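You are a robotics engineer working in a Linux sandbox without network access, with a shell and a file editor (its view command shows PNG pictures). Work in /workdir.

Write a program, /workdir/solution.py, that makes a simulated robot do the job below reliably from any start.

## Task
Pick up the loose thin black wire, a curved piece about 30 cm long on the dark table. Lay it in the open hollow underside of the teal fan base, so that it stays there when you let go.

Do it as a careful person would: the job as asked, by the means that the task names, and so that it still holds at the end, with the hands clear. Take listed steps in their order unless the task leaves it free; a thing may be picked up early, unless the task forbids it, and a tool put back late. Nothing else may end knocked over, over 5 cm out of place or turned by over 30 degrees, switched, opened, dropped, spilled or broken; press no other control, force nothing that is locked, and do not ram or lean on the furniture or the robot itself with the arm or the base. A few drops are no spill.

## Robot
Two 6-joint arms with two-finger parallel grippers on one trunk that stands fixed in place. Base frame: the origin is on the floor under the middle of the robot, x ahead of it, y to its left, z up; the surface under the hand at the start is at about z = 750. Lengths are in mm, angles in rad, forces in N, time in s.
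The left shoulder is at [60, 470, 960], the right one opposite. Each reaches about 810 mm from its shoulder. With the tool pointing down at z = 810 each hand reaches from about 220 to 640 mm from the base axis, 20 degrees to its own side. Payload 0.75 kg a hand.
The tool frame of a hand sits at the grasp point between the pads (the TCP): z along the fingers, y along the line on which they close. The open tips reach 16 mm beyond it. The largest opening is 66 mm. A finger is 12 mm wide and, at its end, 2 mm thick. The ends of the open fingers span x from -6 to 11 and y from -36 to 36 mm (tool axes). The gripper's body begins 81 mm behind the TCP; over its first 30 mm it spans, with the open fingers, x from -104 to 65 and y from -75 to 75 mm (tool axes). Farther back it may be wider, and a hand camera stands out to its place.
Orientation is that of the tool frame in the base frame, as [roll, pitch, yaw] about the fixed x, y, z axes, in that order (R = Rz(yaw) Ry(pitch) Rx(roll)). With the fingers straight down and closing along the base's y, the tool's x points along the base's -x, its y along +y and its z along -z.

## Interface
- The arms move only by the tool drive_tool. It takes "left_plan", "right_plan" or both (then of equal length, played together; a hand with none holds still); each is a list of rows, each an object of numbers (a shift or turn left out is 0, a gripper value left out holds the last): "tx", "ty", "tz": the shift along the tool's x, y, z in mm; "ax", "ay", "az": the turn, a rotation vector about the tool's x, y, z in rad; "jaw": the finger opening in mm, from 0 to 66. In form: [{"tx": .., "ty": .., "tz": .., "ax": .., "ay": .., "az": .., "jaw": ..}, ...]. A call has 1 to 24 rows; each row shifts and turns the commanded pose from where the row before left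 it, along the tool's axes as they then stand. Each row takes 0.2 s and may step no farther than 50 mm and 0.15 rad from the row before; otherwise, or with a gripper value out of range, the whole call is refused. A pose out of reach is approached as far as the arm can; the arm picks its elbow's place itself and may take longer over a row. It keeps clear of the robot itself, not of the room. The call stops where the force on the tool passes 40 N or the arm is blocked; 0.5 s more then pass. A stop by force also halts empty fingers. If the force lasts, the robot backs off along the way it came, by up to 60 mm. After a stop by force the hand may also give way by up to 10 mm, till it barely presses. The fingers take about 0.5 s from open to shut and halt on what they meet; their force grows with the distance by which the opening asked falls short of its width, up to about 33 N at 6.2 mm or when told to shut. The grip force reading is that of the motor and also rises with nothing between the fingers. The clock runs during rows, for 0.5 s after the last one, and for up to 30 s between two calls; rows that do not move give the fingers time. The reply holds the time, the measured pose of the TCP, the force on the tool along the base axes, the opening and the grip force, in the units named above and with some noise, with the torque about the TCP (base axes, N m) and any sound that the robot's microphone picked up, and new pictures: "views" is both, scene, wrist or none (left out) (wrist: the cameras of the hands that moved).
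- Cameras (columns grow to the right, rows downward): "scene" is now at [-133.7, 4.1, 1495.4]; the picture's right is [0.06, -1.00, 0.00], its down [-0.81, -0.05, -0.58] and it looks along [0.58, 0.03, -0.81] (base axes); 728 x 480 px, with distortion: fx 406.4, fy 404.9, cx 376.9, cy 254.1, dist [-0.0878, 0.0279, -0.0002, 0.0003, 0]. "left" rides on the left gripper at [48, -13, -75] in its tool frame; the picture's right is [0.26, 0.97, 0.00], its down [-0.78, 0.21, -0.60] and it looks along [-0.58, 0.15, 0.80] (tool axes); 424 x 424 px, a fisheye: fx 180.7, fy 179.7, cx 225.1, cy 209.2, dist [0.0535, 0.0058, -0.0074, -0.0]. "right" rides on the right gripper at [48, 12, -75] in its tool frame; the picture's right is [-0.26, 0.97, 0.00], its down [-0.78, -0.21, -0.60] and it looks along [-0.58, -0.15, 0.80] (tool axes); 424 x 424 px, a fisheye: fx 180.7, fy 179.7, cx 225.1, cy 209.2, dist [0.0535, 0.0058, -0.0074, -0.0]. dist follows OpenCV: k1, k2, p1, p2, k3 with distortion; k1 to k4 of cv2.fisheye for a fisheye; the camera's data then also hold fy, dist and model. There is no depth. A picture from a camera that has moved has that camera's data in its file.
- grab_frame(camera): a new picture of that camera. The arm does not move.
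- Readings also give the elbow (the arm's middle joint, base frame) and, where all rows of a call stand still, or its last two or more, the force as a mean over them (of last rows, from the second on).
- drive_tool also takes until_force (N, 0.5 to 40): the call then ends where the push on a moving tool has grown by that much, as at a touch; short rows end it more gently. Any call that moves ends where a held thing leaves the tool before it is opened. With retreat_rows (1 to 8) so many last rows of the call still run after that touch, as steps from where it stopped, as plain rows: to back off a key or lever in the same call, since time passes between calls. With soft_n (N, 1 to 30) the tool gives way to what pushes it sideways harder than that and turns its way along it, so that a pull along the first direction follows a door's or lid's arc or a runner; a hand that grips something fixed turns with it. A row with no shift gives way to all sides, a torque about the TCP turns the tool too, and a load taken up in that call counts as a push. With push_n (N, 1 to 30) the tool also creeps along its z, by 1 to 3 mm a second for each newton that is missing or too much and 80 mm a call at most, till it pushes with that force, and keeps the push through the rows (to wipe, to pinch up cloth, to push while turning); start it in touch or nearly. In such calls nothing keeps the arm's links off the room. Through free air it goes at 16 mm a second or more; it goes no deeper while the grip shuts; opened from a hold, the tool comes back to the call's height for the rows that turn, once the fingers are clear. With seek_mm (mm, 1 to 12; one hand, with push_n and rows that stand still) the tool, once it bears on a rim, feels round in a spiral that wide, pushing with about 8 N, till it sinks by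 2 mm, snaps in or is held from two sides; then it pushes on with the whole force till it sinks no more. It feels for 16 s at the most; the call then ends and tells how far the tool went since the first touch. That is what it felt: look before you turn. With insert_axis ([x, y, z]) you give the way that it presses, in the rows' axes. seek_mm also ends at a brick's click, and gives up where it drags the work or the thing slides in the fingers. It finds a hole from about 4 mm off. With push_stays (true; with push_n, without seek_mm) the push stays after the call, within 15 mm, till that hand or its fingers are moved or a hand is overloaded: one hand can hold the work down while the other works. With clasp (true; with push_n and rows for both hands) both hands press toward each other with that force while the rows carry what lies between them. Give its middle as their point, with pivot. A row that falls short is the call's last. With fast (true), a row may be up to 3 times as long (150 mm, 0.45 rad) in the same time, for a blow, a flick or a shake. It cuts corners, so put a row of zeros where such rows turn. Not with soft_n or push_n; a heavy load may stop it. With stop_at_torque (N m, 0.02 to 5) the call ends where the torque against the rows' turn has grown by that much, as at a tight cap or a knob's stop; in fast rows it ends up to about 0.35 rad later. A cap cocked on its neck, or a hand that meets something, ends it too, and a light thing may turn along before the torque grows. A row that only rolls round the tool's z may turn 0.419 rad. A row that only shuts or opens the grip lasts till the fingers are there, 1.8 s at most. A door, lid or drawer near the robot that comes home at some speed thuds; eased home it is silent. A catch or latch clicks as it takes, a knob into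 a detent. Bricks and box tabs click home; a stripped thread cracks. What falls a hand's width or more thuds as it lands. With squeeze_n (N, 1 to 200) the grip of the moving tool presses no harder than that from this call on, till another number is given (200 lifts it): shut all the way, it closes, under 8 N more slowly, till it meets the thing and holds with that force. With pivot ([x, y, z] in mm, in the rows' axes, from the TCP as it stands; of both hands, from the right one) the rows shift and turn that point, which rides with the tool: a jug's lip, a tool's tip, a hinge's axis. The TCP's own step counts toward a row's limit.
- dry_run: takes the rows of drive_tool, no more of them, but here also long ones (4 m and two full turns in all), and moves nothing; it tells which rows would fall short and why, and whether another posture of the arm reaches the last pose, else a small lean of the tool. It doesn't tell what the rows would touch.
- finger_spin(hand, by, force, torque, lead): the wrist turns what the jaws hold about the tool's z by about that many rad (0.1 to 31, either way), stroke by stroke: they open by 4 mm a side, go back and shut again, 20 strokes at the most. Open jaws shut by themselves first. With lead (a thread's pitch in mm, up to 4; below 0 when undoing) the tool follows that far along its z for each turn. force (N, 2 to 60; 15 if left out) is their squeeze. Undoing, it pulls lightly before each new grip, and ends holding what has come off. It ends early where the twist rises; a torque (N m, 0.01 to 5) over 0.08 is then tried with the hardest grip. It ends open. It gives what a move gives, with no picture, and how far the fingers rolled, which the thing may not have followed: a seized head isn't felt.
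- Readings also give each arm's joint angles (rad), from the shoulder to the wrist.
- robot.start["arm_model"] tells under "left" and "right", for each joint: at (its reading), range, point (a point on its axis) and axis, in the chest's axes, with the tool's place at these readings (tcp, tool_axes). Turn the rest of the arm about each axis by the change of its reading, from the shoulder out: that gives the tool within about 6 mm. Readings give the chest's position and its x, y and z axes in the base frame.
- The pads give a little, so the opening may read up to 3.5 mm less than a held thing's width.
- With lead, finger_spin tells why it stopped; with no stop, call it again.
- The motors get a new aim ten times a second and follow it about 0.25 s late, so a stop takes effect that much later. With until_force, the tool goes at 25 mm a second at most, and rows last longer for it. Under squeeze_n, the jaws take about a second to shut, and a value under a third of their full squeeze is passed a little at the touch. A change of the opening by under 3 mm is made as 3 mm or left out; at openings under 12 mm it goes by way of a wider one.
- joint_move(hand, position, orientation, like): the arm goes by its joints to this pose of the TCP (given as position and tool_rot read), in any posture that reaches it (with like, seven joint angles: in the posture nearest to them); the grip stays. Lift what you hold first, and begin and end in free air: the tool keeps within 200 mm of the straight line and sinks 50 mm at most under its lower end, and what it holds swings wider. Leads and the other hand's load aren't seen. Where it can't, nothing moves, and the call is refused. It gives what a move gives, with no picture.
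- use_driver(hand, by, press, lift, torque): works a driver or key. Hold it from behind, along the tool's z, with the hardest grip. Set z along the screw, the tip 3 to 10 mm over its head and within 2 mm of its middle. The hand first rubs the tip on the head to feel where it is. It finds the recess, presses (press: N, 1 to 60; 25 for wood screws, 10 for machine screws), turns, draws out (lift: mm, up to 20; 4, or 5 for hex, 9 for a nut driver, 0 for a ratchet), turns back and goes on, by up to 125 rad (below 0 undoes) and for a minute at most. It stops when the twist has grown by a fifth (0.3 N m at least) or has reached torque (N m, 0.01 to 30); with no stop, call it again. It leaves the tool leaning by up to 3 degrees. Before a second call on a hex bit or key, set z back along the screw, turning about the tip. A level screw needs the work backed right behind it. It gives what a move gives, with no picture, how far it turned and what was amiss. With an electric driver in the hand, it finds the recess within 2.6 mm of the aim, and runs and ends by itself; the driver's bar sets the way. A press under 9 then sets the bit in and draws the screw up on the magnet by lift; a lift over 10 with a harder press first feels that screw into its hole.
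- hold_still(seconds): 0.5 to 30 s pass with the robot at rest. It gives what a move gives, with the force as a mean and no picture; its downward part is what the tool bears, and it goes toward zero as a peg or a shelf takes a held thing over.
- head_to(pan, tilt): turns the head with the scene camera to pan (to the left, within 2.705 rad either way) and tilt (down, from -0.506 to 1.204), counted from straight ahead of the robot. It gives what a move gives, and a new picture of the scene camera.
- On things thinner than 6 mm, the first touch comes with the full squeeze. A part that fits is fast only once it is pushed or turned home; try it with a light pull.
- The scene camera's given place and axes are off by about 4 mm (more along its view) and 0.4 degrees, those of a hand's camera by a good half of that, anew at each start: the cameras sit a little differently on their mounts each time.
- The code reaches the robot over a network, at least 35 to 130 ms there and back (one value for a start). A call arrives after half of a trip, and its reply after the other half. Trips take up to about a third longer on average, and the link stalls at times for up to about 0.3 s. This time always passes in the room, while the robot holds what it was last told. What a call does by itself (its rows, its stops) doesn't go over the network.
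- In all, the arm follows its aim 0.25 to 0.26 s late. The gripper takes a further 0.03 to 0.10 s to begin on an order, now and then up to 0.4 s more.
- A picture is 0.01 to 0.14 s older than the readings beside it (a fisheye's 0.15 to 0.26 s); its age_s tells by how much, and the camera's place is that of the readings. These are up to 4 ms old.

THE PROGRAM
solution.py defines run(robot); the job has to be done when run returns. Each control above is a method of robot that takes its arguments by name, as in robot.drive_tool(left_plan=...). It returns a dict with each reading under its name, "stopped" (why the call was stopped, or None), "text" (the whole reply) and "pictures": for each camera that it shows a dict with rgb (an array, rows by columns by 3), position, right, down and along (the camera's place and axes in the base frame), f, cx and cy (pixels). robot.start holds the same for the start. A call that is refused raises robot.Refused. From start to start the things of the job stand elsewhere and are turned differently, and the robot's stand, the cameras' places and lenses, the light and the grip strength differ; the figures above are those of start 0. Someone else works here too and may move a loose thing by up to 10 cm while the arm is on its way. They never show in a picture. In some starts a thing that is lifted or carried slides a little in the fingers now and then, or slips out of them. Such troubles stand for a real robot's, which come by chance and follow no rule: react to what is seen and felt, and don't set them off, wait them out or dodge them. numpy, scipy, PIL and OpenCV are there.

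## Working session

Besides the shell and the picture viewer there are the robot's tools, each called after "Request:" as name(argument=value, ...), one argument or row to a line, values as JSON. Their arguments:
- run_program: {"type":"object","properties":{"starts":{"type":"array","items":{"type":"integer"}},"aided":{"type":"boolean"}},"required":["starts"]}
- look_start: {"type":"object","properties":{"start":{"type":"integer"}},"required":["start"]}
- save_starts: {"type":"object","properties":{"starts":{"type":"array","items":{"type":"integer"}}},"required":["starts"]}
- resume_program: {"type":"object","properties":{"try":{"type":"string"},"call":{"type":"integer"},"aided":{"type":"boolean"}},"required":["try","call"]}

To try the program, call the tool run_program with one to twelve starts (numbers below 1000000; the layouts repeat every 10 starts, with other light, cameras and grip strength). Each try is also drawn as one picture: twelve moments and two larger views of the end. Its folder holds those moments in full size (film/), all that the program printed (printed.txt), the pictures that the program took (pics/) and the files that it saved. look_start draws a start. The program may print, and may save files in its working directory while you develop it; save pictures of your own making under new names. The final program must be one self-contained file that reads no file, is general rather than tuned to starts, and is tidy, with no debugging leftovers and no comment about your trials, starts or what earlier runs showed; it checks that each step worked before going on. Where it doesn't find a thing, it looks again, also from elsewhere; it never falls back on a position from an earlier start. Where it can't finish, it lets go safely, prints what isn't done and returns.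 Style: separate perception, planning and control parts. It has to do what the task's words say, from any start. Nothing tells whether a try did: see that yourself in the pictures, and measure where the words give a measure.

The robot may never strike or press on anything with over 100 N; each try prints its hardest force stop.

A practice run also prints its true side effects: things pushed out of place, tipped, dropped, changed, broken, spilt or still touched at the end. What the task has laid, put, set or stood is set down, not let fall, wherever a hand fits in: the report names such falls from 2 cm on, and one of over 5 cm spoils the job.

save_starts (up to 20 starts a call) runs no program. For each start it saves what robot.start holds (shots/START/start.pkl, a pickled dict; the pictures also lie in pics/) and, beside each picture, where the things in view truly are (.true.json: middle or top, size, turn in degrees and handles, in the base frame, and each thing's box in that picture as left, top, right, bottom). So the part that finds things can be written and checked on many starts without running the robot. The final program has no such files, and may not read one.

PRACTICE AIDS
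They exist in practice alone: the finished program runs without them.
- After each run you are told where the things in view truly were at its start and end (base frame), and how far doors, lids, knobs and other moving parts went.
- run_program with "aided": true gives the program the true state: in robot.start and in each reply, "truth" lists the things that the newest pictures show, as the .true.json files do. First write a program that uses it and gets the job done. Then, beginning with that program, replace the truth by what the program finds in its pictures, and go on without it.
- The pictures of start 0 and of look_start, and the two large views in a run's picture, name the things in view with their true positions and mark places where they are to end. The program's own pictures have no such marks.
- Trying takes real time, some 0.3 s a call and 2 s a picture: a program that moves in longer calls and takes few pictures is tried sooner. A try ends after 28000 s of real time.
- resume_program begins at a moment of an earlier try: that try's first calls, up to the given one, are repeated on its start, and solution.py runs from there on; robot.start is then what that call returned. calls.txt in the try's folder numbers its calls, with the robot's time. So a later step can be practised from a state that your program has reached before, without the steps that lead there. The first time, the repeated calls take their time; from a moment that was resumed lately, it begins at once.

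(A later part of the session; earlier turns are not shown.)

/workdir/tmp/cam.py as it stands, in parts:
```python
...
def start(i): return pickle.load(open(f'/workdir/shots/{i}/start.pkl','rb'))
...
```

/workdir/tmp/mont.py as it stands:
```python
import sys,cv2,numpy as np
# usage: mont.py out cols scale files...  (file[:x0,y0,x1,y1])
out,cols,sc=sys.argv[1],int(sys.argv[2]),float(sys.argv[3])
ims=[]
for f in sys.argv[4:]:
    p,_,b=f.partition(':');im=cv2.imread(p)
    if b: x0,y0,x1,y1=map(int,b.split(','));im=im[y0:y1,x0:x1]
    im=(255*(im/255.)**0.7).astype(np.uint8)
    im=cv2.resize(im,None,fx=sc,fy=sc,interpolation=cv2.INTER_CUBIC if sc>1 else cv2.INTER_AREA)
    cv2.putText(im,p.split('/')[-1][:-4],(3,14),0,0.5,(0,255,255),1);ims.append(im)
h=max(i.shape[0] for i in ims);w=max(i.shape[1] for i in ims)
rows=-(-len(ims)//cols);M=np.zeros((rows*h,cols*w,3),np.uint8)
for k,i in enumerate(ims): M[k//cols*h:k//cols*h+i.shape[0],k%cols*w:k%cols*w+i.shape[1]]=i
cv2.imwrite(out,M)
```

View /workdir/runs/009_start3/film.png

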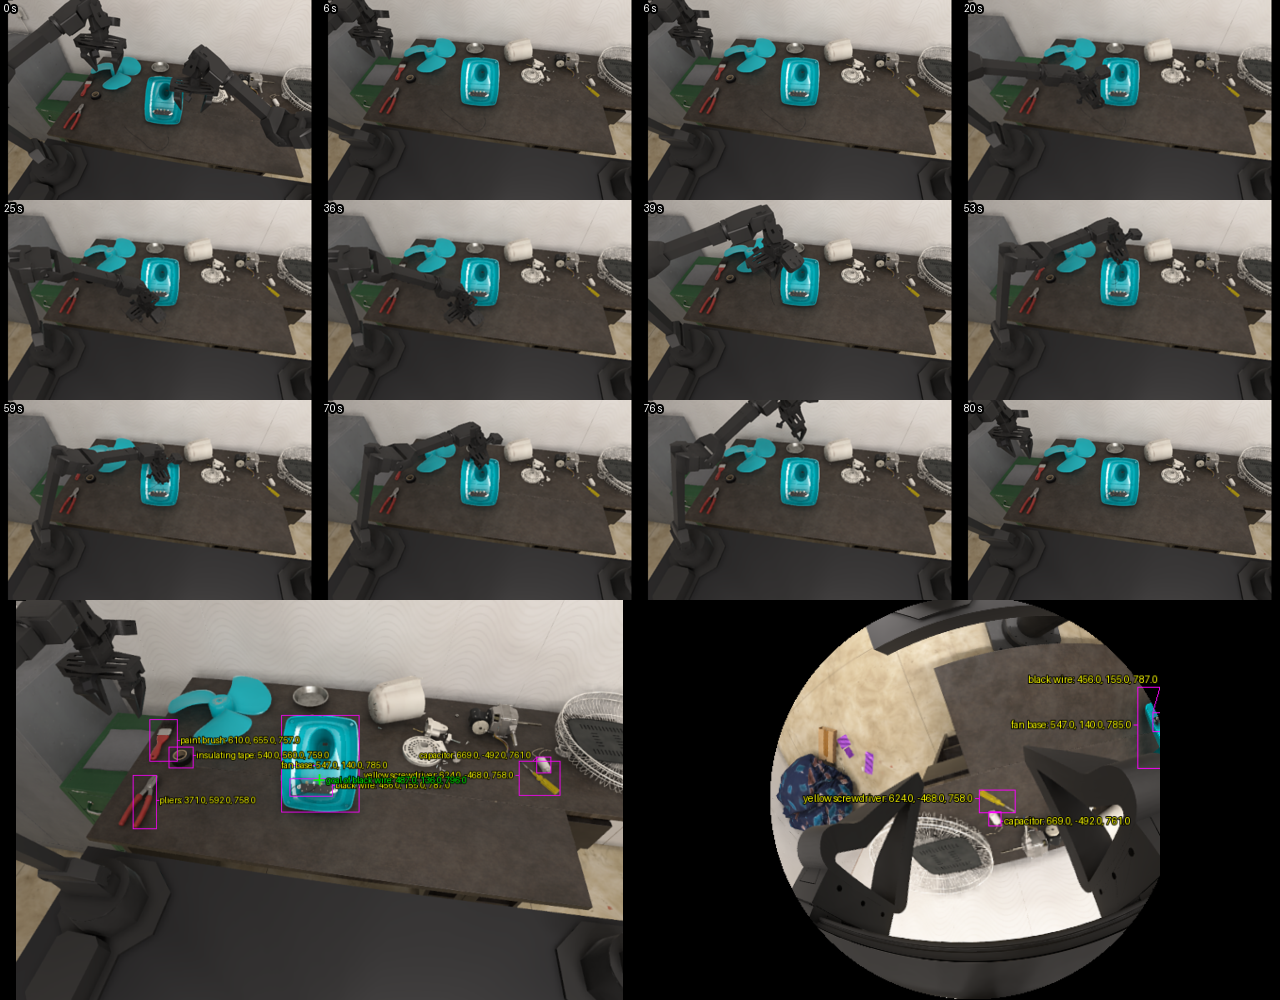

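```bash
cd /workdir && cat runs/009_start3/printed.txt | cut -c1-220 | head -60; ls runs/009_start3 runs/009_start3/pics runs/009_start3/film
```

```text
  t=1.9 l n=6 [357.81, 492.26, 1064.4, -0.01, 0.01, -0.0] F=[0.5, 0.5, 6.6] w=65.9 g=0.1  
  t=5.2 r n=13 [357.9, -492.79, 1055.7, 0.0, -0.02, 0.0] F=[-12.5, 0.4, -10.0] w=65.9 g=0.1  
TRUE look 1 scene [300.0, 183.0, 751.0] local [243, -60, 1] [[169, -193, 1], [169, -193, 1], [284, 15, 1], [207, 37, 1]] 2.0 base [547.0, 140.0, 785.0] -176.0
WIRES 1 ['346/346/0.15', '122/108/0.15', '100/98/0.09', '214/45/0.21']
PLAN Base(x=np.float64(552.5348817969399), y=np.float64(141.88082983466344), yaw=np.float64(3.228786625367402)) [32.   0.   3.9]
  t=13.9 l n=12 [316.77, 84.61, 1002.83, -0.2, 0.32, -0.12] F=[-7.8, 12.0, -4.0] w=65.9 g=0.0  
  t=15.6 l n=5 [323.71, 72.91, 886.46, -0.22, 0.35, -0.12] F=[2.0, -2.5, 7.1] w=65.9 g=0.0  
TRUE look 2 left [300.0, 183.0, 751.0] local [243, -60, 1] [[169, -193, 1], [169, -193, 1], [284, 15, 1], [207, 37, 1]] 2.0 base [547.0, 140.0, 785.0] -176.0
WIRES 2 ['251/251/0.19', '79/79/0.17', '59/21/0.23', '8/8/0.05']
  t=18.2 l n=8 [316.34, 186.18, 996.74, -0.25, 0.28, -0.83] F=[6.8, -10.4, -0.3] w=65.9 g=0.0  
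  t=19.8 l n=5 [318.16, 188.86, 894.52, -0.29, 0.31, -0.83] F=[0.3, -2.1, 6.5] w=65.9 g=0.1  
TRUE look 3 left [300.0, 183.0, 751.0] local [243, -60, 1] [[169, -193, 1], [169, -193, 1], [284, 15, 1], [207, 37, 1]] 2.0 base [547.0, 140.0, 785.0] -176.0
WIRES 3 ['342/342/0.19', '53/23/0.23', '37/37/0.08', '20/15/0.07']
GRASP [273.67 168.66 750.     0.     0.    -2.14]
  t=23.7 l n=14 [273.41, 173.37, 854.7, -0.0, -0.0, -2.14] F=[-7.6, 10.9, -0.7] w=33.9 g=0.0  
  t=25.1 l n=4 [276.15, 165.27, 809.7, -0.0, 0.0, -2.14] F=[2.9, -1.8, 6.3] w=33.9 g=0.0  
  t=25.9 l n=1 [273.83, 167.84, 804.5, -0.0, 0.0, -2.14] F=[1.4, -3.4, 7.3] w=33.9 g=0.1  
TRUE look 4 left [300.0, 183.0, 751.0] local [243, -60, 1] [[169, -193, 1], [169, -193, 1], [284, 15, 1], [207, 37, 1]] 2.0 base [547.0, 140.0, 785.0] -176.0
WIRES 4 ['182/180/0.17', '20/6/0.17', '11/11/0.05', '5/2/0.04']
SERVO [-4.7  2. ] 0.03
  t=27.4 l n=3 [268.3, 170.71, 767.3, 0.01, -0.0, -2.14] F=[1.9, -1.7, 7.1] w=33.9 g=0.0  
TRUE look 5 left [300.0, 183.0, 751.0] local [243, -60, 1] [[169, -193, 1], [169, -193, 1], [284, 15, 1], [207, 37, 1]] 2.0 base [547.0, 140.0, 785.0] -176.0
WIRES 5 ['170/167/0.18', '8/8/0.05', '11/4/0.08', '5/5/0.05']
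SERVO [-0.9  0.1] 0.06
  t=28.4 l n=1 [267.27, 170.96, 761.6, 0.0, -0.0, -2.14] F=[1.6, -1.4, 6.8] w=33.9 g=0.0  
  t=30.3 l n=8 [267.9, 170.54, 750.5, 0.0, -0.0, -2.14] F=[-0.1, -0.5, 3.2] w=33.0 g=0.0 STOP stopped in row 6 (left hand): the force on the tool changed by as much as was asked; the commanded pose now lies on the row's 
  t=33.5 l n=5 [269.33, 168.38, 750.2, -0.01, 0.01, -2.14] F=[1.1, 0.1, 6.1] w=0.0 g=17.5  
  t=35.6 l n=7 [264.59, 175.2, 805.21, 0.01, -0.03, -2.14] F=[0.2, 1.5, -9.9] w=0.0 g=17.7  
TRUE look 6 left [295.0, 187.0, 772.0] local [248, -64, 22] [[176, -185, 1], [176, -185, 1], [286, -1, 17], [215, 34, 5]] 56.0 base [547.0, 140.0, 785.0] -176.0
  t=38.5 l n=11 [265.45, 174.62, 1070.1, 0.01, -0.02, -2.14] F=[-0.5, 1.0, -9.1] w=0.0 g=17.7  
TRUE look 7 left [272.0, 184.0, 1000.0] local [271, -63, 250] [[251, -88, 163], [254, -91, 189], [297, -37, 267], [292, -36, 238]] 321.0 base [547.0, 140.0, 785.0] -176.0
TRUE look 8 scene [271.0, 183.0, 1000.0] local [272, -62, 250] [[253, -50, 190], [262, -85, 206], [297, -38, 267], [292, -37, 244]] 321.0 base [547.0, 140.0, 785.0] -176.0
BASE again (Base(x=np.float64(552.320121228824), y=np.float64(142.60531425635673), yaw=np.float64(3.2392225199404296)), np.float64(0.967032967032967))
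  t=43.5 l n=19 [497.08, 139.76, 1113.99, -0.33, 0.2, -0.93] F=[-18.6, 13.6, -13.8] w=0.0 g=18.5  
  t=46.5 l n=12 [502.8, 136.98, 980.84, -0.19, 0.08, -0.92] F=[3.1, -2.4, 6.9] w=0.0 g=18.0  
  t=47.3 l n=1 [501.61, 137.82, 972.21, -0.18, 0.07, -0.93] F=[2.4, -1.5, 5.1] w=0.0 g=17.9  
TRUE look 9 left [496.0, 153.0, 895.0] local [50, -17, 145] [[43, 0, 216], [45, -50, 84], [45, -50, 84], [47, 1, 162]] 222.0 base [547.0, 140.0, 785.0] -176.0
OFFSET (array([ 7.5,  4.4, -3.3]), array([ 1.7,  0.5, -1.1]))
  t=48.5 l n=2 [494.08, 133.7, 958.56, -0.17, 0.07, -0.92] F=[19.9, -16.1, 4.6] w=0.0 g=17.7  
  t=49.9 l n=4 [492.05, 132.56, 973.15, -0.19, 0.1, -0.91] F=[7.1, -5.1, -6.0] w=0.0 g=18.0  
  t=51.1 l n=3 [492.29, 132.65, 961.76, -0.19, 0.1, -0.91] F=[20.8, -16.5, 4.3] w=0.0 g=18.5  
  t=52.8 l n=5 [492.28, 133.32, 955.77, -0.19, 0.09, -0.91] F=[4.9, -3.5, 7.3] w=0.0 g=17.9  
  t=54.2 l n=4 [490.01, 132.95, 931.83, -0.16, 0.06, -0.92] F=[-16.1, 14.6, -4.7] w=0.0 g=17.8  
  t=55.6 l n=4 [491.33, 131.72, 918.61, -0.15, 0.06, -0.92] F=[3.0, -1.9, 6.6] w=0.0 g=18.3  
  t=57.7 l n=7 [480.5, 131.32, 882.38, -0.14, 0.04, -0.93] F=[3.0, -1.7, 5.9] w=0.0 g=18.2  
  t=59.5 l n=6 [471.02, 131.5, 853.97, -0.15, 0.02, -0.94] F=[3.6, -2.5, 5.8] w=0.0 g=17.5  
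  t=61.3 l n=6 [461.45, 130.23, 823.06, -0.14, 0.01, -0.94] F=[3.7, -2.0, 5.2] w=0.0 g=18.1  
TRUE look 10 left [460.0, 159.0, 792.0] local [85, -25, 42] [[74, 33, 40], [83, -77, 49], [96, -77, 55], [77, 32, 31]] 73.0 base [547.0, 140.0, 785.0] -176.0
  t=62.9 l n=4 [460.92, 129.85, 822.06, -0.14, 0.01, -0.94] F=[-1.5, 1.9, 5.3] w=16.0 g=0.1  
TRUE look 11 left [457.0, 156.0, 789.0] local [89, -22, 39] [[64, -55, 44], [111, -71, 35], [79, 31, 29], [74, 32, 40]] 73.0 base [547.0, 140.0, 785.0] -176.0
  t=64.7 l n=5 [465.33, 134.09, 834.82, -0.12, -0.01, -0.95] F=[-7.0, 6.2, -6.1] w=16.0 g=0.0  
  t=65.9 l n=3 [468.97, 132.96, 846.24, -0.13, 0.02, -0.94] F=[7.0, -6.6, -5.8] w=16.0 g=0.0  
  t=67.5 l n=5 [479.91, 132.13, 881.38, -0.15, 0.04, -0.93] F=[-1.1, -0.9, -9.6] w=16.0 g=0.1  
  t=69.1 l n=5 [490.22, 132.54, 912.79, -0.15, 0.05, -0.92] F=[0.1, -1.5, -8.9] w=16.0 g=0.0  
  t=70.4 l n=3 [491.67, 133.27, 935.25, -0.16, 0.07, -0.92] F=[2.3, -2.6, -7.4] w=16.0 g=0.0  
  t=71.6 l n=3 [491.94, 133.05, 956.21, -0.18, 0.09, -0.92] F=[0.6, -1.0, -8.9] w=16.0 g=0.0  
  t=72.8 l n=3 [493.05, 132.7, 978.8, -0.2, 0.1, -0.91] F=[-0.6, -0.8, -9.5] w=16.0 g=0.0  
  t=74.7 l n=4 [493.14, 132.57, 981.8, -0.2, 0.1, -0.91] F=[1.1, -0.9, -5.6] w=65.9 g=0.1  
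TRUE look 12 left [456.0, 155.0, 787.0] local [90, -21, 37] [[65, -55, 44], [111, -71, 32], [105, -3, 63], [74, 32, 41]] 69.0 base [547.0, 140.0, 785.0] -176.0
  t=76.5 l n=5 [498.87, 138.53, 1101.73, -0.33, 0.18, -0.93] F=[-4.0, 3.0, -9.3] w=65.9 g=0.1  
runs/009_start3:
calls.txt
dbg01.png
dbg02.png
dbg03.png
dbg04.png
dbg05.png
dbg06.png
film
film.png
look01.pkl
look02.pkl
look03.pkl
look04.pkl
look05.pkl
look06.pkl
look07.pkl
look08.pkl
look09.pkl
look10.pkl
look11.pkl
look12.pkl
look13.pkl
pics
printed.txt
solution.py

runs/009_start3/film:
00_0s.png
01_6s.png
02_6s.png
03_20s.png
04_25s.png
05_36s.png
06_39s.png
07_53s.png
08_59s.png
09_70s.png
10_76s.png
11_80s.png

runs/009_start3/pics:
000_left.json
000_left.png
000_right.json
000_right.png
000_scene.json
000_scene.png
004_scene.json
004_scene.png
005_scene.json
005_scene.png
009_left.json
009_left.png
013_left.json
013_left.png
018_left.json
018_left.png
020_left.json
020_left.png
027_left.json
027_left.png
029_left.json
029_left.png
030_scene.json
030_scene.png
035_left.json
035_left.png
047_left.json
047_left.png
049_left.json
049_left.png
060_left.json
060_left.png
064_scene.json
064_scene.png
```

```bash
cd /workdir && R=runs/009_start3; python3 tmp/mont.py tmp/m1.png 4 1.0 $R/dbg0[2-6].png $R/pics/0{27,29,35,47,49,60}_left.png; R=runs/009_start0; python3 tmp/mont.py tmp/m2.png 4 1.0 $R/dbg0[2-7].png $(ls $R/pics/*_left.png | tail -6);  head -48 $R/printed.txt | cut -c1-200
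```

```text
  t=1.3 l n=3 [365.41, 491.14, 1053.4, 0.02, 0.0, -0.0] F=[16.0, 1.3, 7.7] w=65.9 g=0.0  
TRUE look 1 scene [250.0, 233.0, 751.0] local [-320, 43, 1] [[-273, 188, 1], [-273, 188, 1], [-345, -38, 1], [-266, -45, 1]] 2.0 base [562.0, 151.0, 785.0] -7.0
WIRES 1 ['149/149/0.15', '74/74/0.14', '71/25/0.08', '29/29/0.06']
PLAN Base(x=np.float64(566.3397121096547), y=np.float64(155.54858162153425), yaw=np.float64(6.1614262705988265)) [ 20.    0.  196.5]
  t=8.9 l n=9 [284.35, 245.83, 1015.63, -0.31, 0.27, -0.78] F=[3.9, -4.2, 6.9] w=65.9 g=0.0  
  t=10.7 l n=6 [288.17, 241.59, 886.21, -0.29, 0.28, -0.79] F=[0.0, -2.0, 8.1] w=65.9 g=0.1  
TRUE look 2 left [250.0, 233.0, 751.0] local [-320, 43, 1] [[-273, 188, 1], [-273, 188, 1], [-345, -38, 1], [-266, -45, 1]] 2.0 base [562.0, 151.0, 785.0] -7.0
WIRES 2 ['226/203/0.18', '111/111/0.16', '39/39/0.05', '14/14/0.05']
  t=12.3 l n=4 [267.38, 192.09, 992.16, -0.21, 0.3, -0.66] F=[0.5, 0.7, -8.7] w=65.9 g=0.0  
  t=13.9 l n=5 [268.8, 184.2, 894.89, -0.25, 0.35, -0.65] F=[0.5, -1.9, 7.2] w=65.9 g=0.1  
TRUE look 3 left [250.0, 233.0, 751.0] local [-320, 43, 1] [[-273, 188, 1], [-273, 188, 1], [-345, -38, 1], [-266, -45, 1]] 2.0 base [562.0, 151.0, 785.0] -7.0
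WIRES 3 ['263/215/0.17', '66/21/0.18', '15/15/0.05', '15/15/0.04']
  t=15.6 l n=4 [262.21, 208.39, 994.56, -0.22, 0.29, -0.63] F=[0.1, -0.8, -9.1] w=65.9 g=0.0  
  t=17.1 l n=5 [266.52, 205.04, 899.2, -0.27, 0.35, -0.62] F=[1.5, -1.4, 8.2] w=65.9 g=0.1  
TRUE look 4 left [250.0, 233.0, 751.0] local [-320, 43, 1] [[-273, 188, 1], [-273, 188, 1], [-345, -38, 1], [-266, -45, 1]] 2.0 base [562.0, 151.0, 785.0] -7.0
WIRES 4 ['340/315/0.18', '38/8/0.20', '18/18/0.04', '13/13/0.05']
GRASP [231.48 240.47 750.     0.     0.    -2.15]
  t=21.3 l n=16 [228.13, 244.68, 853.8, 0.0, -0.01, -2.14] F=[-7.1, 10.4, 0.4] w=33.8 g=0.1  
  t=22.6 l n=4 [235.7, 236.06, 811.1, -0.0, 0.0, -2.15] F=[1.0, -3.1, 7.0] w=33.8 g=0.0  
  t=23.4 l n=1 [231.39, 241.73, 804.0, 0.0, 0.0, -2.15] F=[1.7, -2.5, 6.5] w=33.8 g=0.1  
TRUE look 5 left [250.0, 233.0, 751.0] local [-320, 43, 1] [[-273, 188, 1], [-273, 188, 1], [-345, -38, 1], [-266, -45, 1]] 2.0 base [562.0, 151.0, 785.0] -7.0
WIRES 5 ['100/90/0.16', '88/88/0.12']
SERVO [-2.4  0.1] 0.13
  t=24.7 l n=3 [229.99, 239.83, 765.9, 0.0, 0.0, -2.15] F=[2.5, -3.4, 6.7] w=33.8 g=0.1  
TRUE look 6 left [250.0, 233.0, 751.0] local [-320, 43, 1] [[-273, 188, 1], [-273, 188, 1], [-345, -38, 1], [-266, -45, 1]] 2.0 base [562.0, 151.0, 785.0] -7.0
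WIRES 6 ['99/90/0.15', '83/83/0.15', '6/6/0.04']
SERVO [0.4 1.1] 0.43
  t=25.7 l n=1 [229.7, 240.26, 765.2, -0.0, 0.0, -2.15] F=[3.1, -2.7, 7.3] w=33.8 g=0.1  ["left hand out of reach, approached as far as the arm can: row 1 (row 1: the arm would meet the robot's body; 
  t=27.9 l n=8 [229.62, 240.49, 750.4, -0.0, 0.0, -2.15] F=[-1.9, 2.3, -0.8] w=33.8 g=0.6 STOP stopped in row 8 (left hand): the force on the tool changed by as much as was asked; the commanded pose n
  t=30.9 l n=5 [229.83, 239.18, 750.4, -0.0, 0.01, -2.15] F=[-3.2, 2.4, 7.5] w=0.0 g=26.2  
  t=32.8 l n=7 [225.8, 246.16, 808.3, 0.01, -0.02, -2.15] F=[-0.8, 0.7, -11.5] w=0.0 g=26.0  
TRUE look 7 left [249.0, 237.0, 773.0] local [-321, 47, 23] [[-278, 177, 1], [-278, 177, 1], [-328, -33, 4], [-268, -58, 8]] 59.0 base [562.0, 151.0, 785.0] -7.0
  t=35.7 l n=11 [227.04, 249.07, 1070.4, 0.01, -0.02, -2.14] F=[0.1, -0.9, -9.1] w=0.0 g=26.2  
TRUE look 8 left [233.0, 251.0, 998.0] local [-339, 59, 248] [[-324, 91, 181], [-330, 90, 208], [-356, 38, 248], [-307, 28, 170]] 321.0 base [562.0, 151.0, 785.0] -7.0
TRUE look 9 scene [232.0, 251.0, 998.0] local [-340, 59, 248] [[-325, 91, 181], [-331, 90, 208], [-357, 39, 245], [-311, 30, 168]] 321.0 base [562.0, 151.0, 785.0] -7.0
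BASE again (Base(x=np.float64(566.4951968725437), y=np.float64(155.55193639212555), yaw=np.float64(6.161119694370206)), np.float64(0.9272727272727272))
  t=41.2 l n=24 [514.66, 172.77, 1102.82, -0.4, 0.4, -0.57] F=[-17.9, 9.1, -9.3] w=0.0 g=25.9  
  t=43.4 l n=8 [620.51, 149.24, 1100.22, -0.54, 0.53, -0.04] F=[-27.7, 12.0, -13.6] w=0.0 g=25.9  
  t=46.2 l n=11 [620.76, 146.25, 980.66, -0.41, 0.51, -0.02] F=[4.5, -3.5, 7.3] w=0.0 g=25.8  
  t=46.9 l n=1 [618.21, 149.54, 971.2, -0.39, 0.5, -0.02] F=[9.4, -5.3, 6.1] w=0.0 g=26.3  
TRUE look 10 left [618.0, 150.0, 894.0] local [56, 6, 144] [[72, -1, 147], [59, 48, 70], [59, 48, 70], [40, -1, 155]] 221.0 base [562.0, 151.0, 785.0] -7.0
OFFSET (array([ 5.2,  2.1, -3.8]), array([ 1.1, -0.6,  0.3]))
  t=48.0 l n=2 [612.83, 149.53, 963.39, -0.36, 0.5, -0.02] F=[22.0, -10.2, 4.0] w=0.0 g=26.3  
  t=49.2 l n=3 [613.44, 148.59, 965.86, -0.37, 0.51, -0.01] F=[12.7, -5.4, -3.7] w=0.0 g=25.7  
  t=50.4 l n=3 [611.63, 146.17, 980.28, -0.38, 0.53, -0.02] F=[19.2, -8.2, -1.4] w=0.0 g=25.9  
  t=51.9 l n=5 [623.58, 143.86, 983.99, -0.4, 0.55, -0.04] F=[-23.9, 10.2, -4.9] w=0.0 g=25.7  
  t=53.5 l n=5 [628.24, 144.61, 960.4, -0.38, 0.54, -0.03] F=[-25.5, 10.6, -4.5] w=0.0 g=25.8  
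  t=55.1 l n=5 [643.11, 145.64, 939.61, -0.36, 0.56, -0.03] F=[-28.8, 11.2, -4.0] w=0.0 g=26.0  
```

View /workdir/tmp/m1.png

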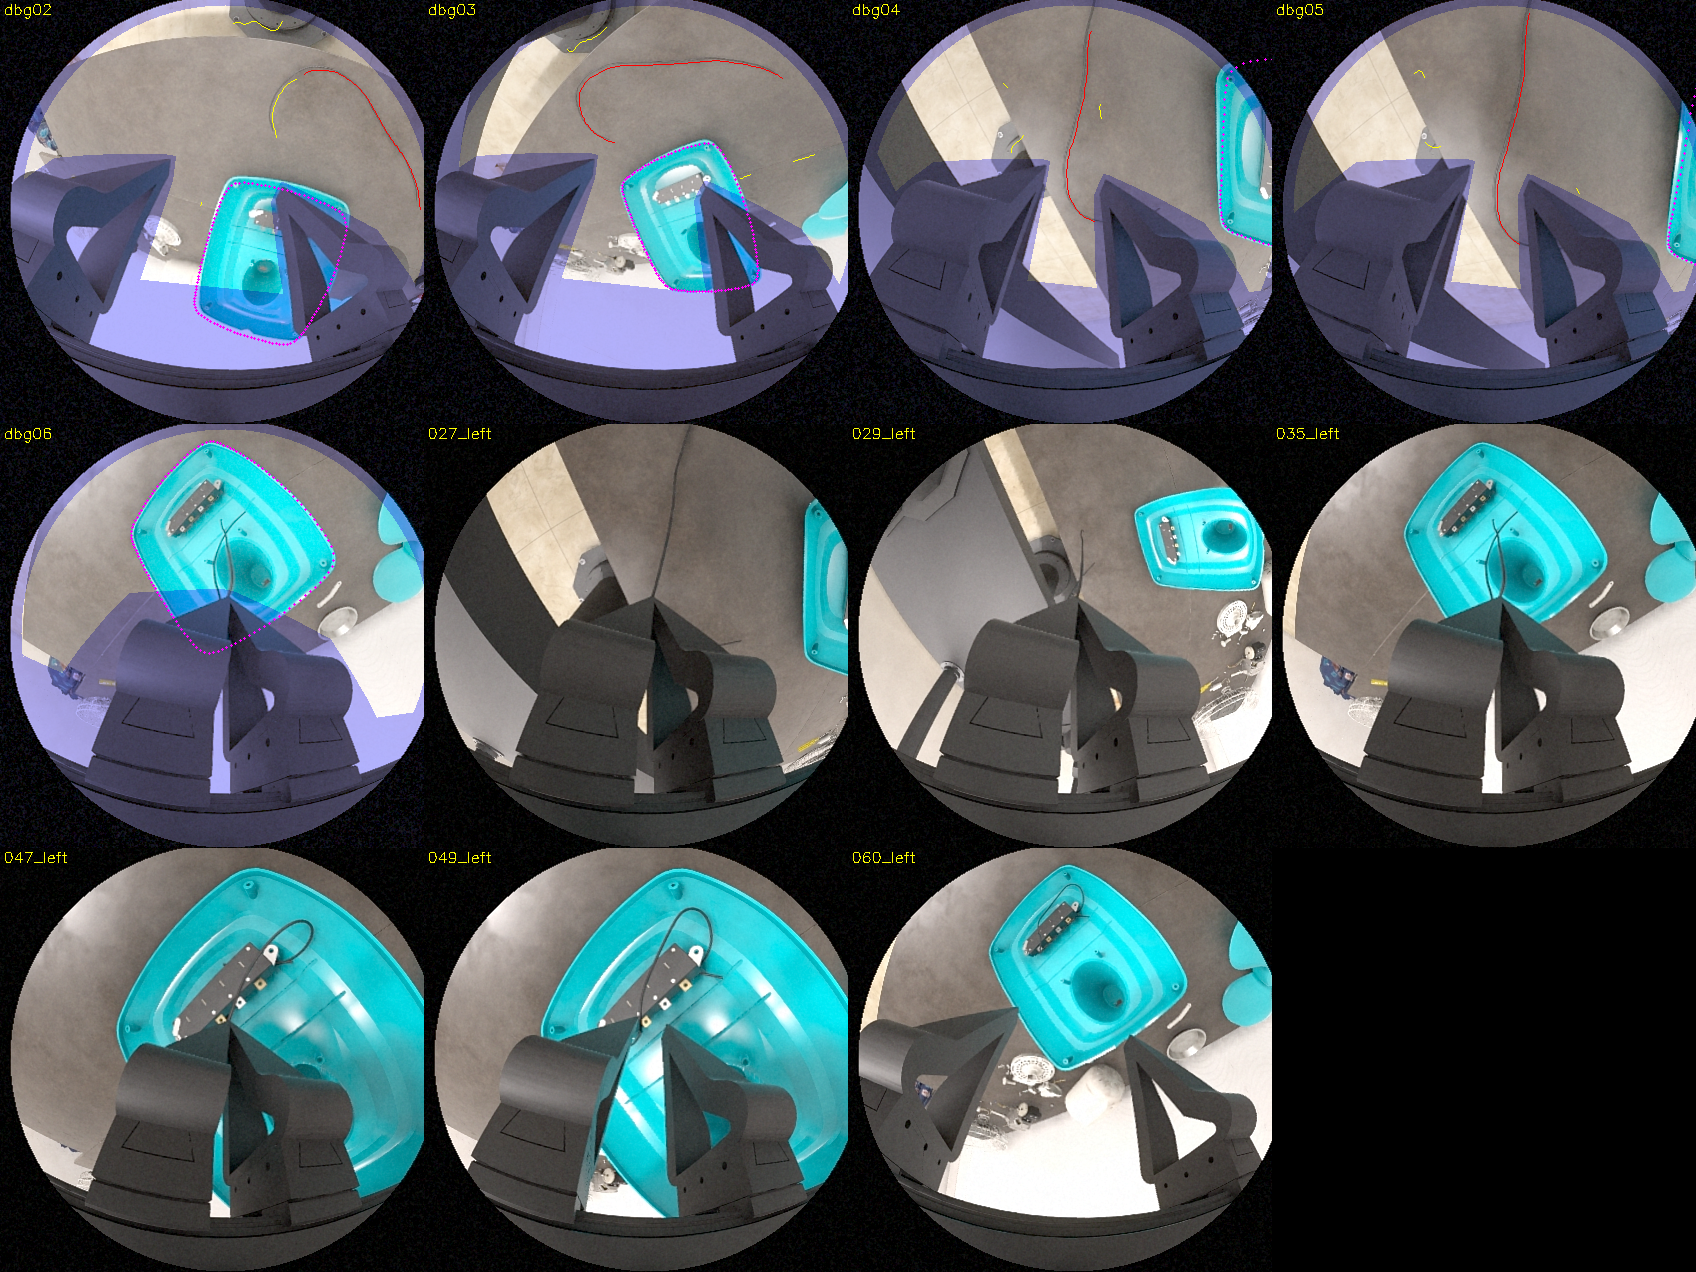

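View /workdir/tmp/m2.png

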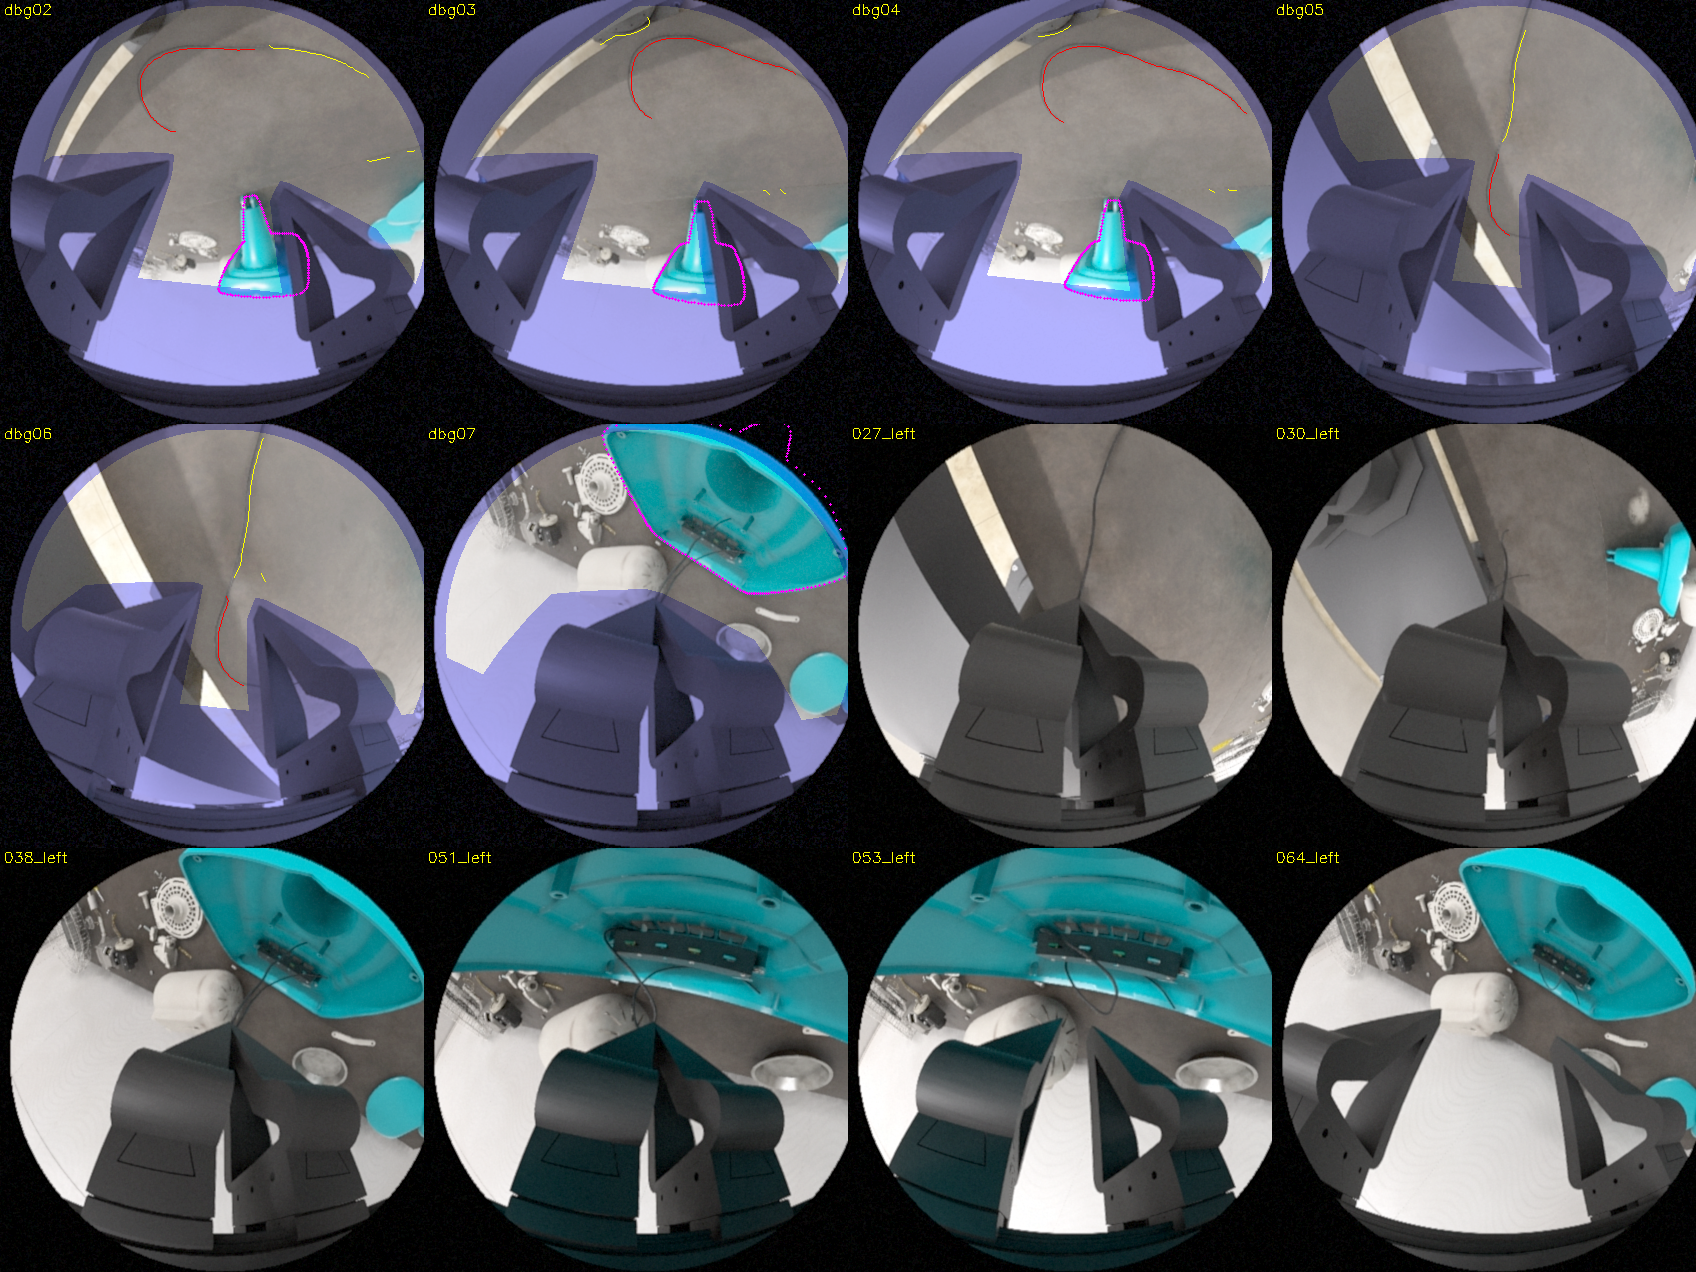

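```bash
cd /workdir && R=runs/009_start0; python3 tmp/mont.py tmp/m2.png 2 2.2 $R/pics/051_left.png:20,0,420,260 $R/pics/053_left.png:20,0,420,260 $R/pics/064_left.png:150,0,424,260 runs/009_start3/pics/064_scene.png:280,100,480,300; grep -n "out of reach" -r $R/printed.txt | cut -c1-700; cat $R/calls.txt | head -30 | cut -c1-200
```

```text
28:  t=25.7 l n=1 [229.7, 240.26, 765.2, -0.0, 0.0, -2.15] F=[3.1, -2.7, 7.3] w=33.8 g=0.1  ["left hand out of reach, approached as far as the arm can: row 1 (row 1: the arm would meet the robot's body; short by 3.0 mm and 0.0 rad)"]
1 1.3 s drive_tool
2 2.4 s head_to
3 2.5 s grab_frame
4 8.9 s drive_tool
5 10.7 s drive_tool
6 10.8 s grab_frame
7 12.3 s drive_tool
8 13.9 s drive_tool
9 14.0 s grab_frame
10 15.6 s drive_tool
11 17.1 s drive_tool
12 17.2 s grab_frame
13 21.3 s drive_tool
14 22.6 s drive_tool
15 23.4 s drive_tool
16 23.5 s grab_frame
17 24.7 s drive_tool
18 24.8 s grab_frame
19 25.7 s drive_tool
20 27.9 s drive_tool
21 30.9 s drive_tool
22 32.8 s drive_tool
23 32.9 s grab_frame
24 35.7 s drive_tool
25 35.7 s grab_frame
26 35.8 s grab_frame
27 41.2 s drive_tool
28 43.4 s drive_tool
29 46.2 s drive_tool
30 46.9 s drive_tool
```

View /workdir/tmp/m2.png

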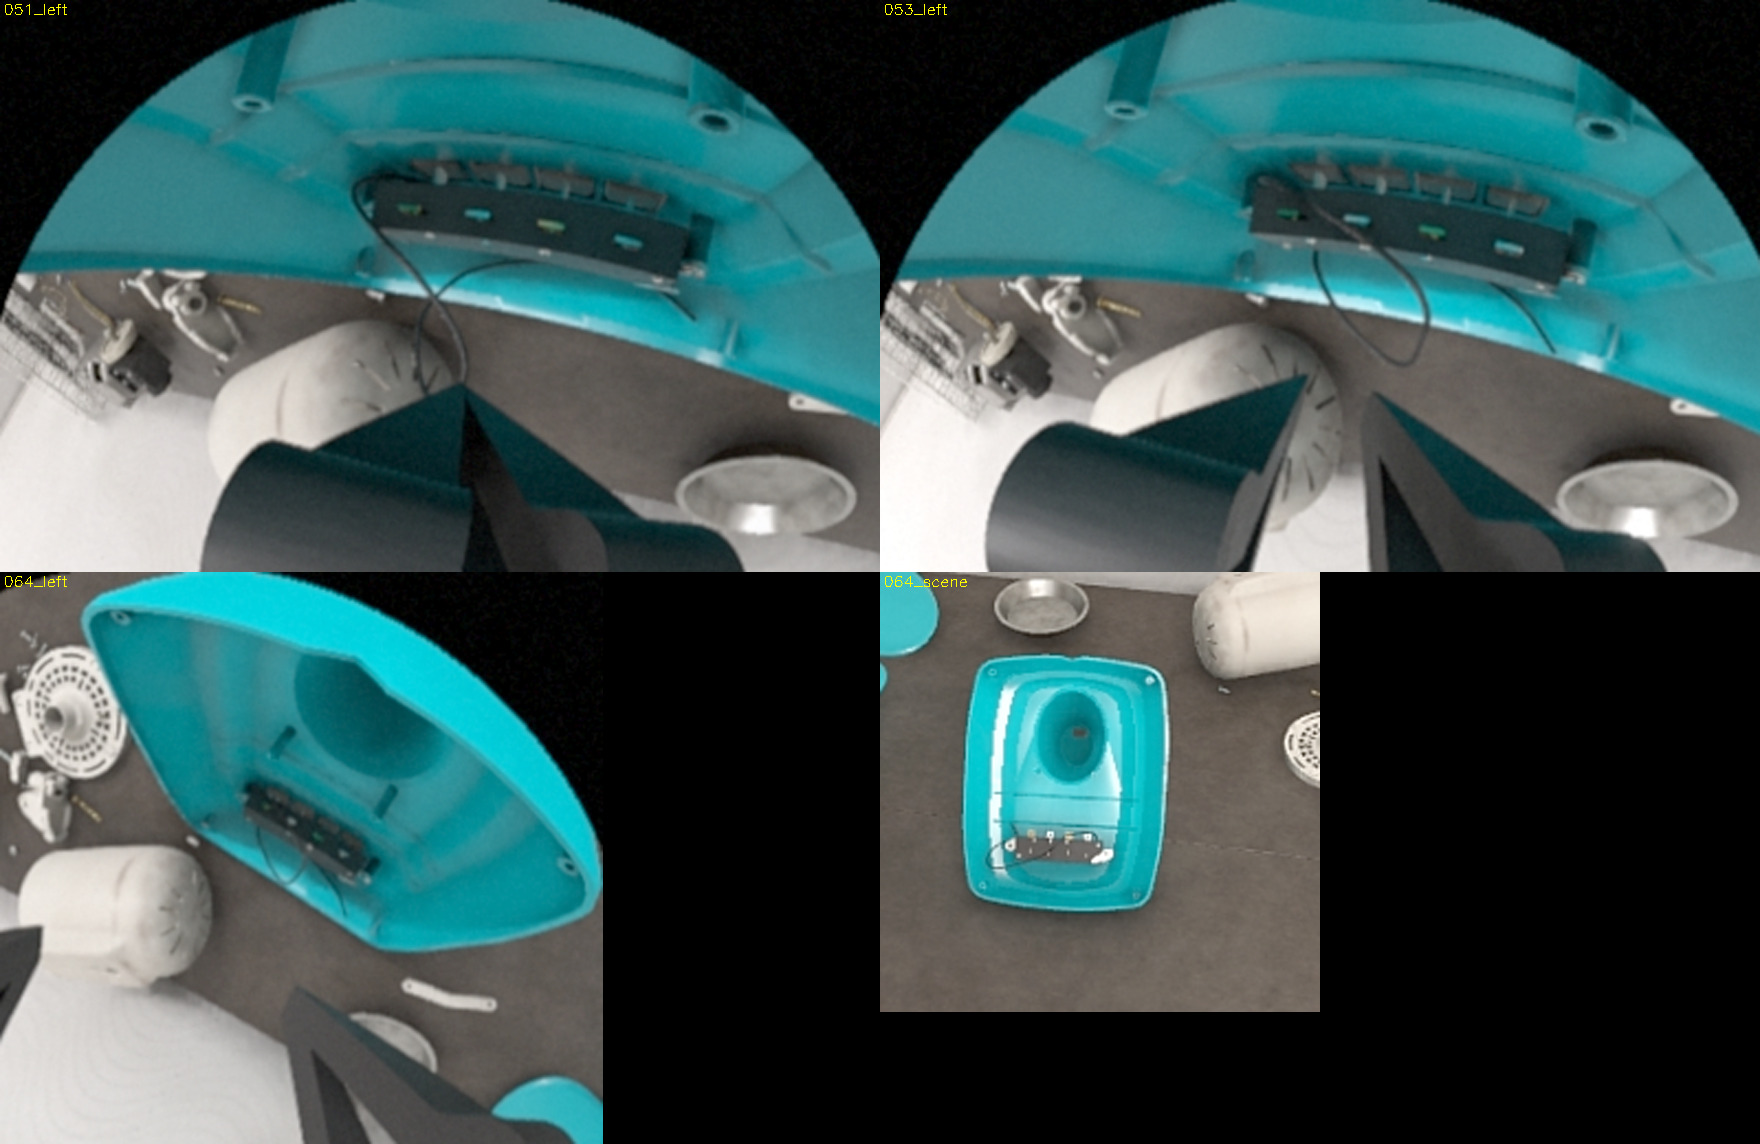

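```bash
cd /workdir && sed -n 28,30p runs/009_start0/printed.txt; python3 - <<'E'
import sys;sys.path.insert(0,'tmp')
from cam import start
s=start(0)
print(s['arm_model']['left']); print(s.keys())
E
```

```text
  t=25.7 l n=1 [229.7, 240.26, 765.2, -0.0, 0.0, -2.15] F=[3.1, -2.7, 7.3] w=33.8 g=0.1  ["left hand out of reach, approached as far as the arm can: row 1 (row 1: the arm would meet the robot's body; short by 3.0 mm and 0.0 rad)"]
  t=27.9 l n=8 [229.62, 240.49, 750.4, -0.0, 0.0, -2.15] F=[-1.9, 2.3, -0.8] w=33.8 g=0.6 STOP stopped in row 8 (left hand): the force on the tool changed by as much as was asked; the commanded pose now lies on the row's line, as far along as the tool got 
  t=30.9 l n=5 [229.83, 239.18, 750.4, -0.0, 0.01, -2.15] F=[-3.2, 2.4, 7.5] w=0.0 g=26.2  
{'at': [0.28292, -0.09844, 0.0, 1.61809, 0.0007, 1.63258, 0.2803], 'range': [[-3.05433, 3.05433], [-1.81514, 1.22173], [0.0, 0.0], [0.03491, 3.10669], [-3.05433, 3.05433], [-1.8326, 2.19911], [-3.05433, 3.05433]], 'point': [[60.0, 470.0, -48.1], [60.0, 470.0, 0.0], [60.0, 470.0, 0.0], [88.6, 461.7, 304.4], [280.4, 405.9, 314.6], [376.3, 378.1, 319.7], [375.2, 378.3, 215.0]], 'axis': [[0.0, 0.0, -1.0], [0.2791, 0.9602, 0.0], [0.0, 0.0, 0.0], [0.2791, 0.9602, 0.0], [-0.959, 0.2788, -0.0511], [0.2792, 0.9602, -0.0008], [0.0105, -0.0022, 0.9999]], 'slides': [False, False, False, False, False, False, False], 'tcp': [374.3, 378.5, 120.0], 'tool_axes': [[-1.0, 0.0019, 0.0097], [0.0019, 1.0, 0.0022], [-0.0097, 0.0022, -1.0]]}
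dict_keys(['stopped', 'text', 'time_s', 'left_position', 'left_tool_rot', 'left_ft_force', 'left_ft_torque', 'left_width', 'left_grip_force', 'left_joint angles', 'left_elbow', 'right_position', 'right_tool_rot', 'right_ft_force', 'right_ft_torque', 'right_width', 'right_grip_force', 'right_joint angles', 'right_elbow', 'chest position', 'chest axes', 'head pan, tilt', 'pictures', 'arm_model'])
```

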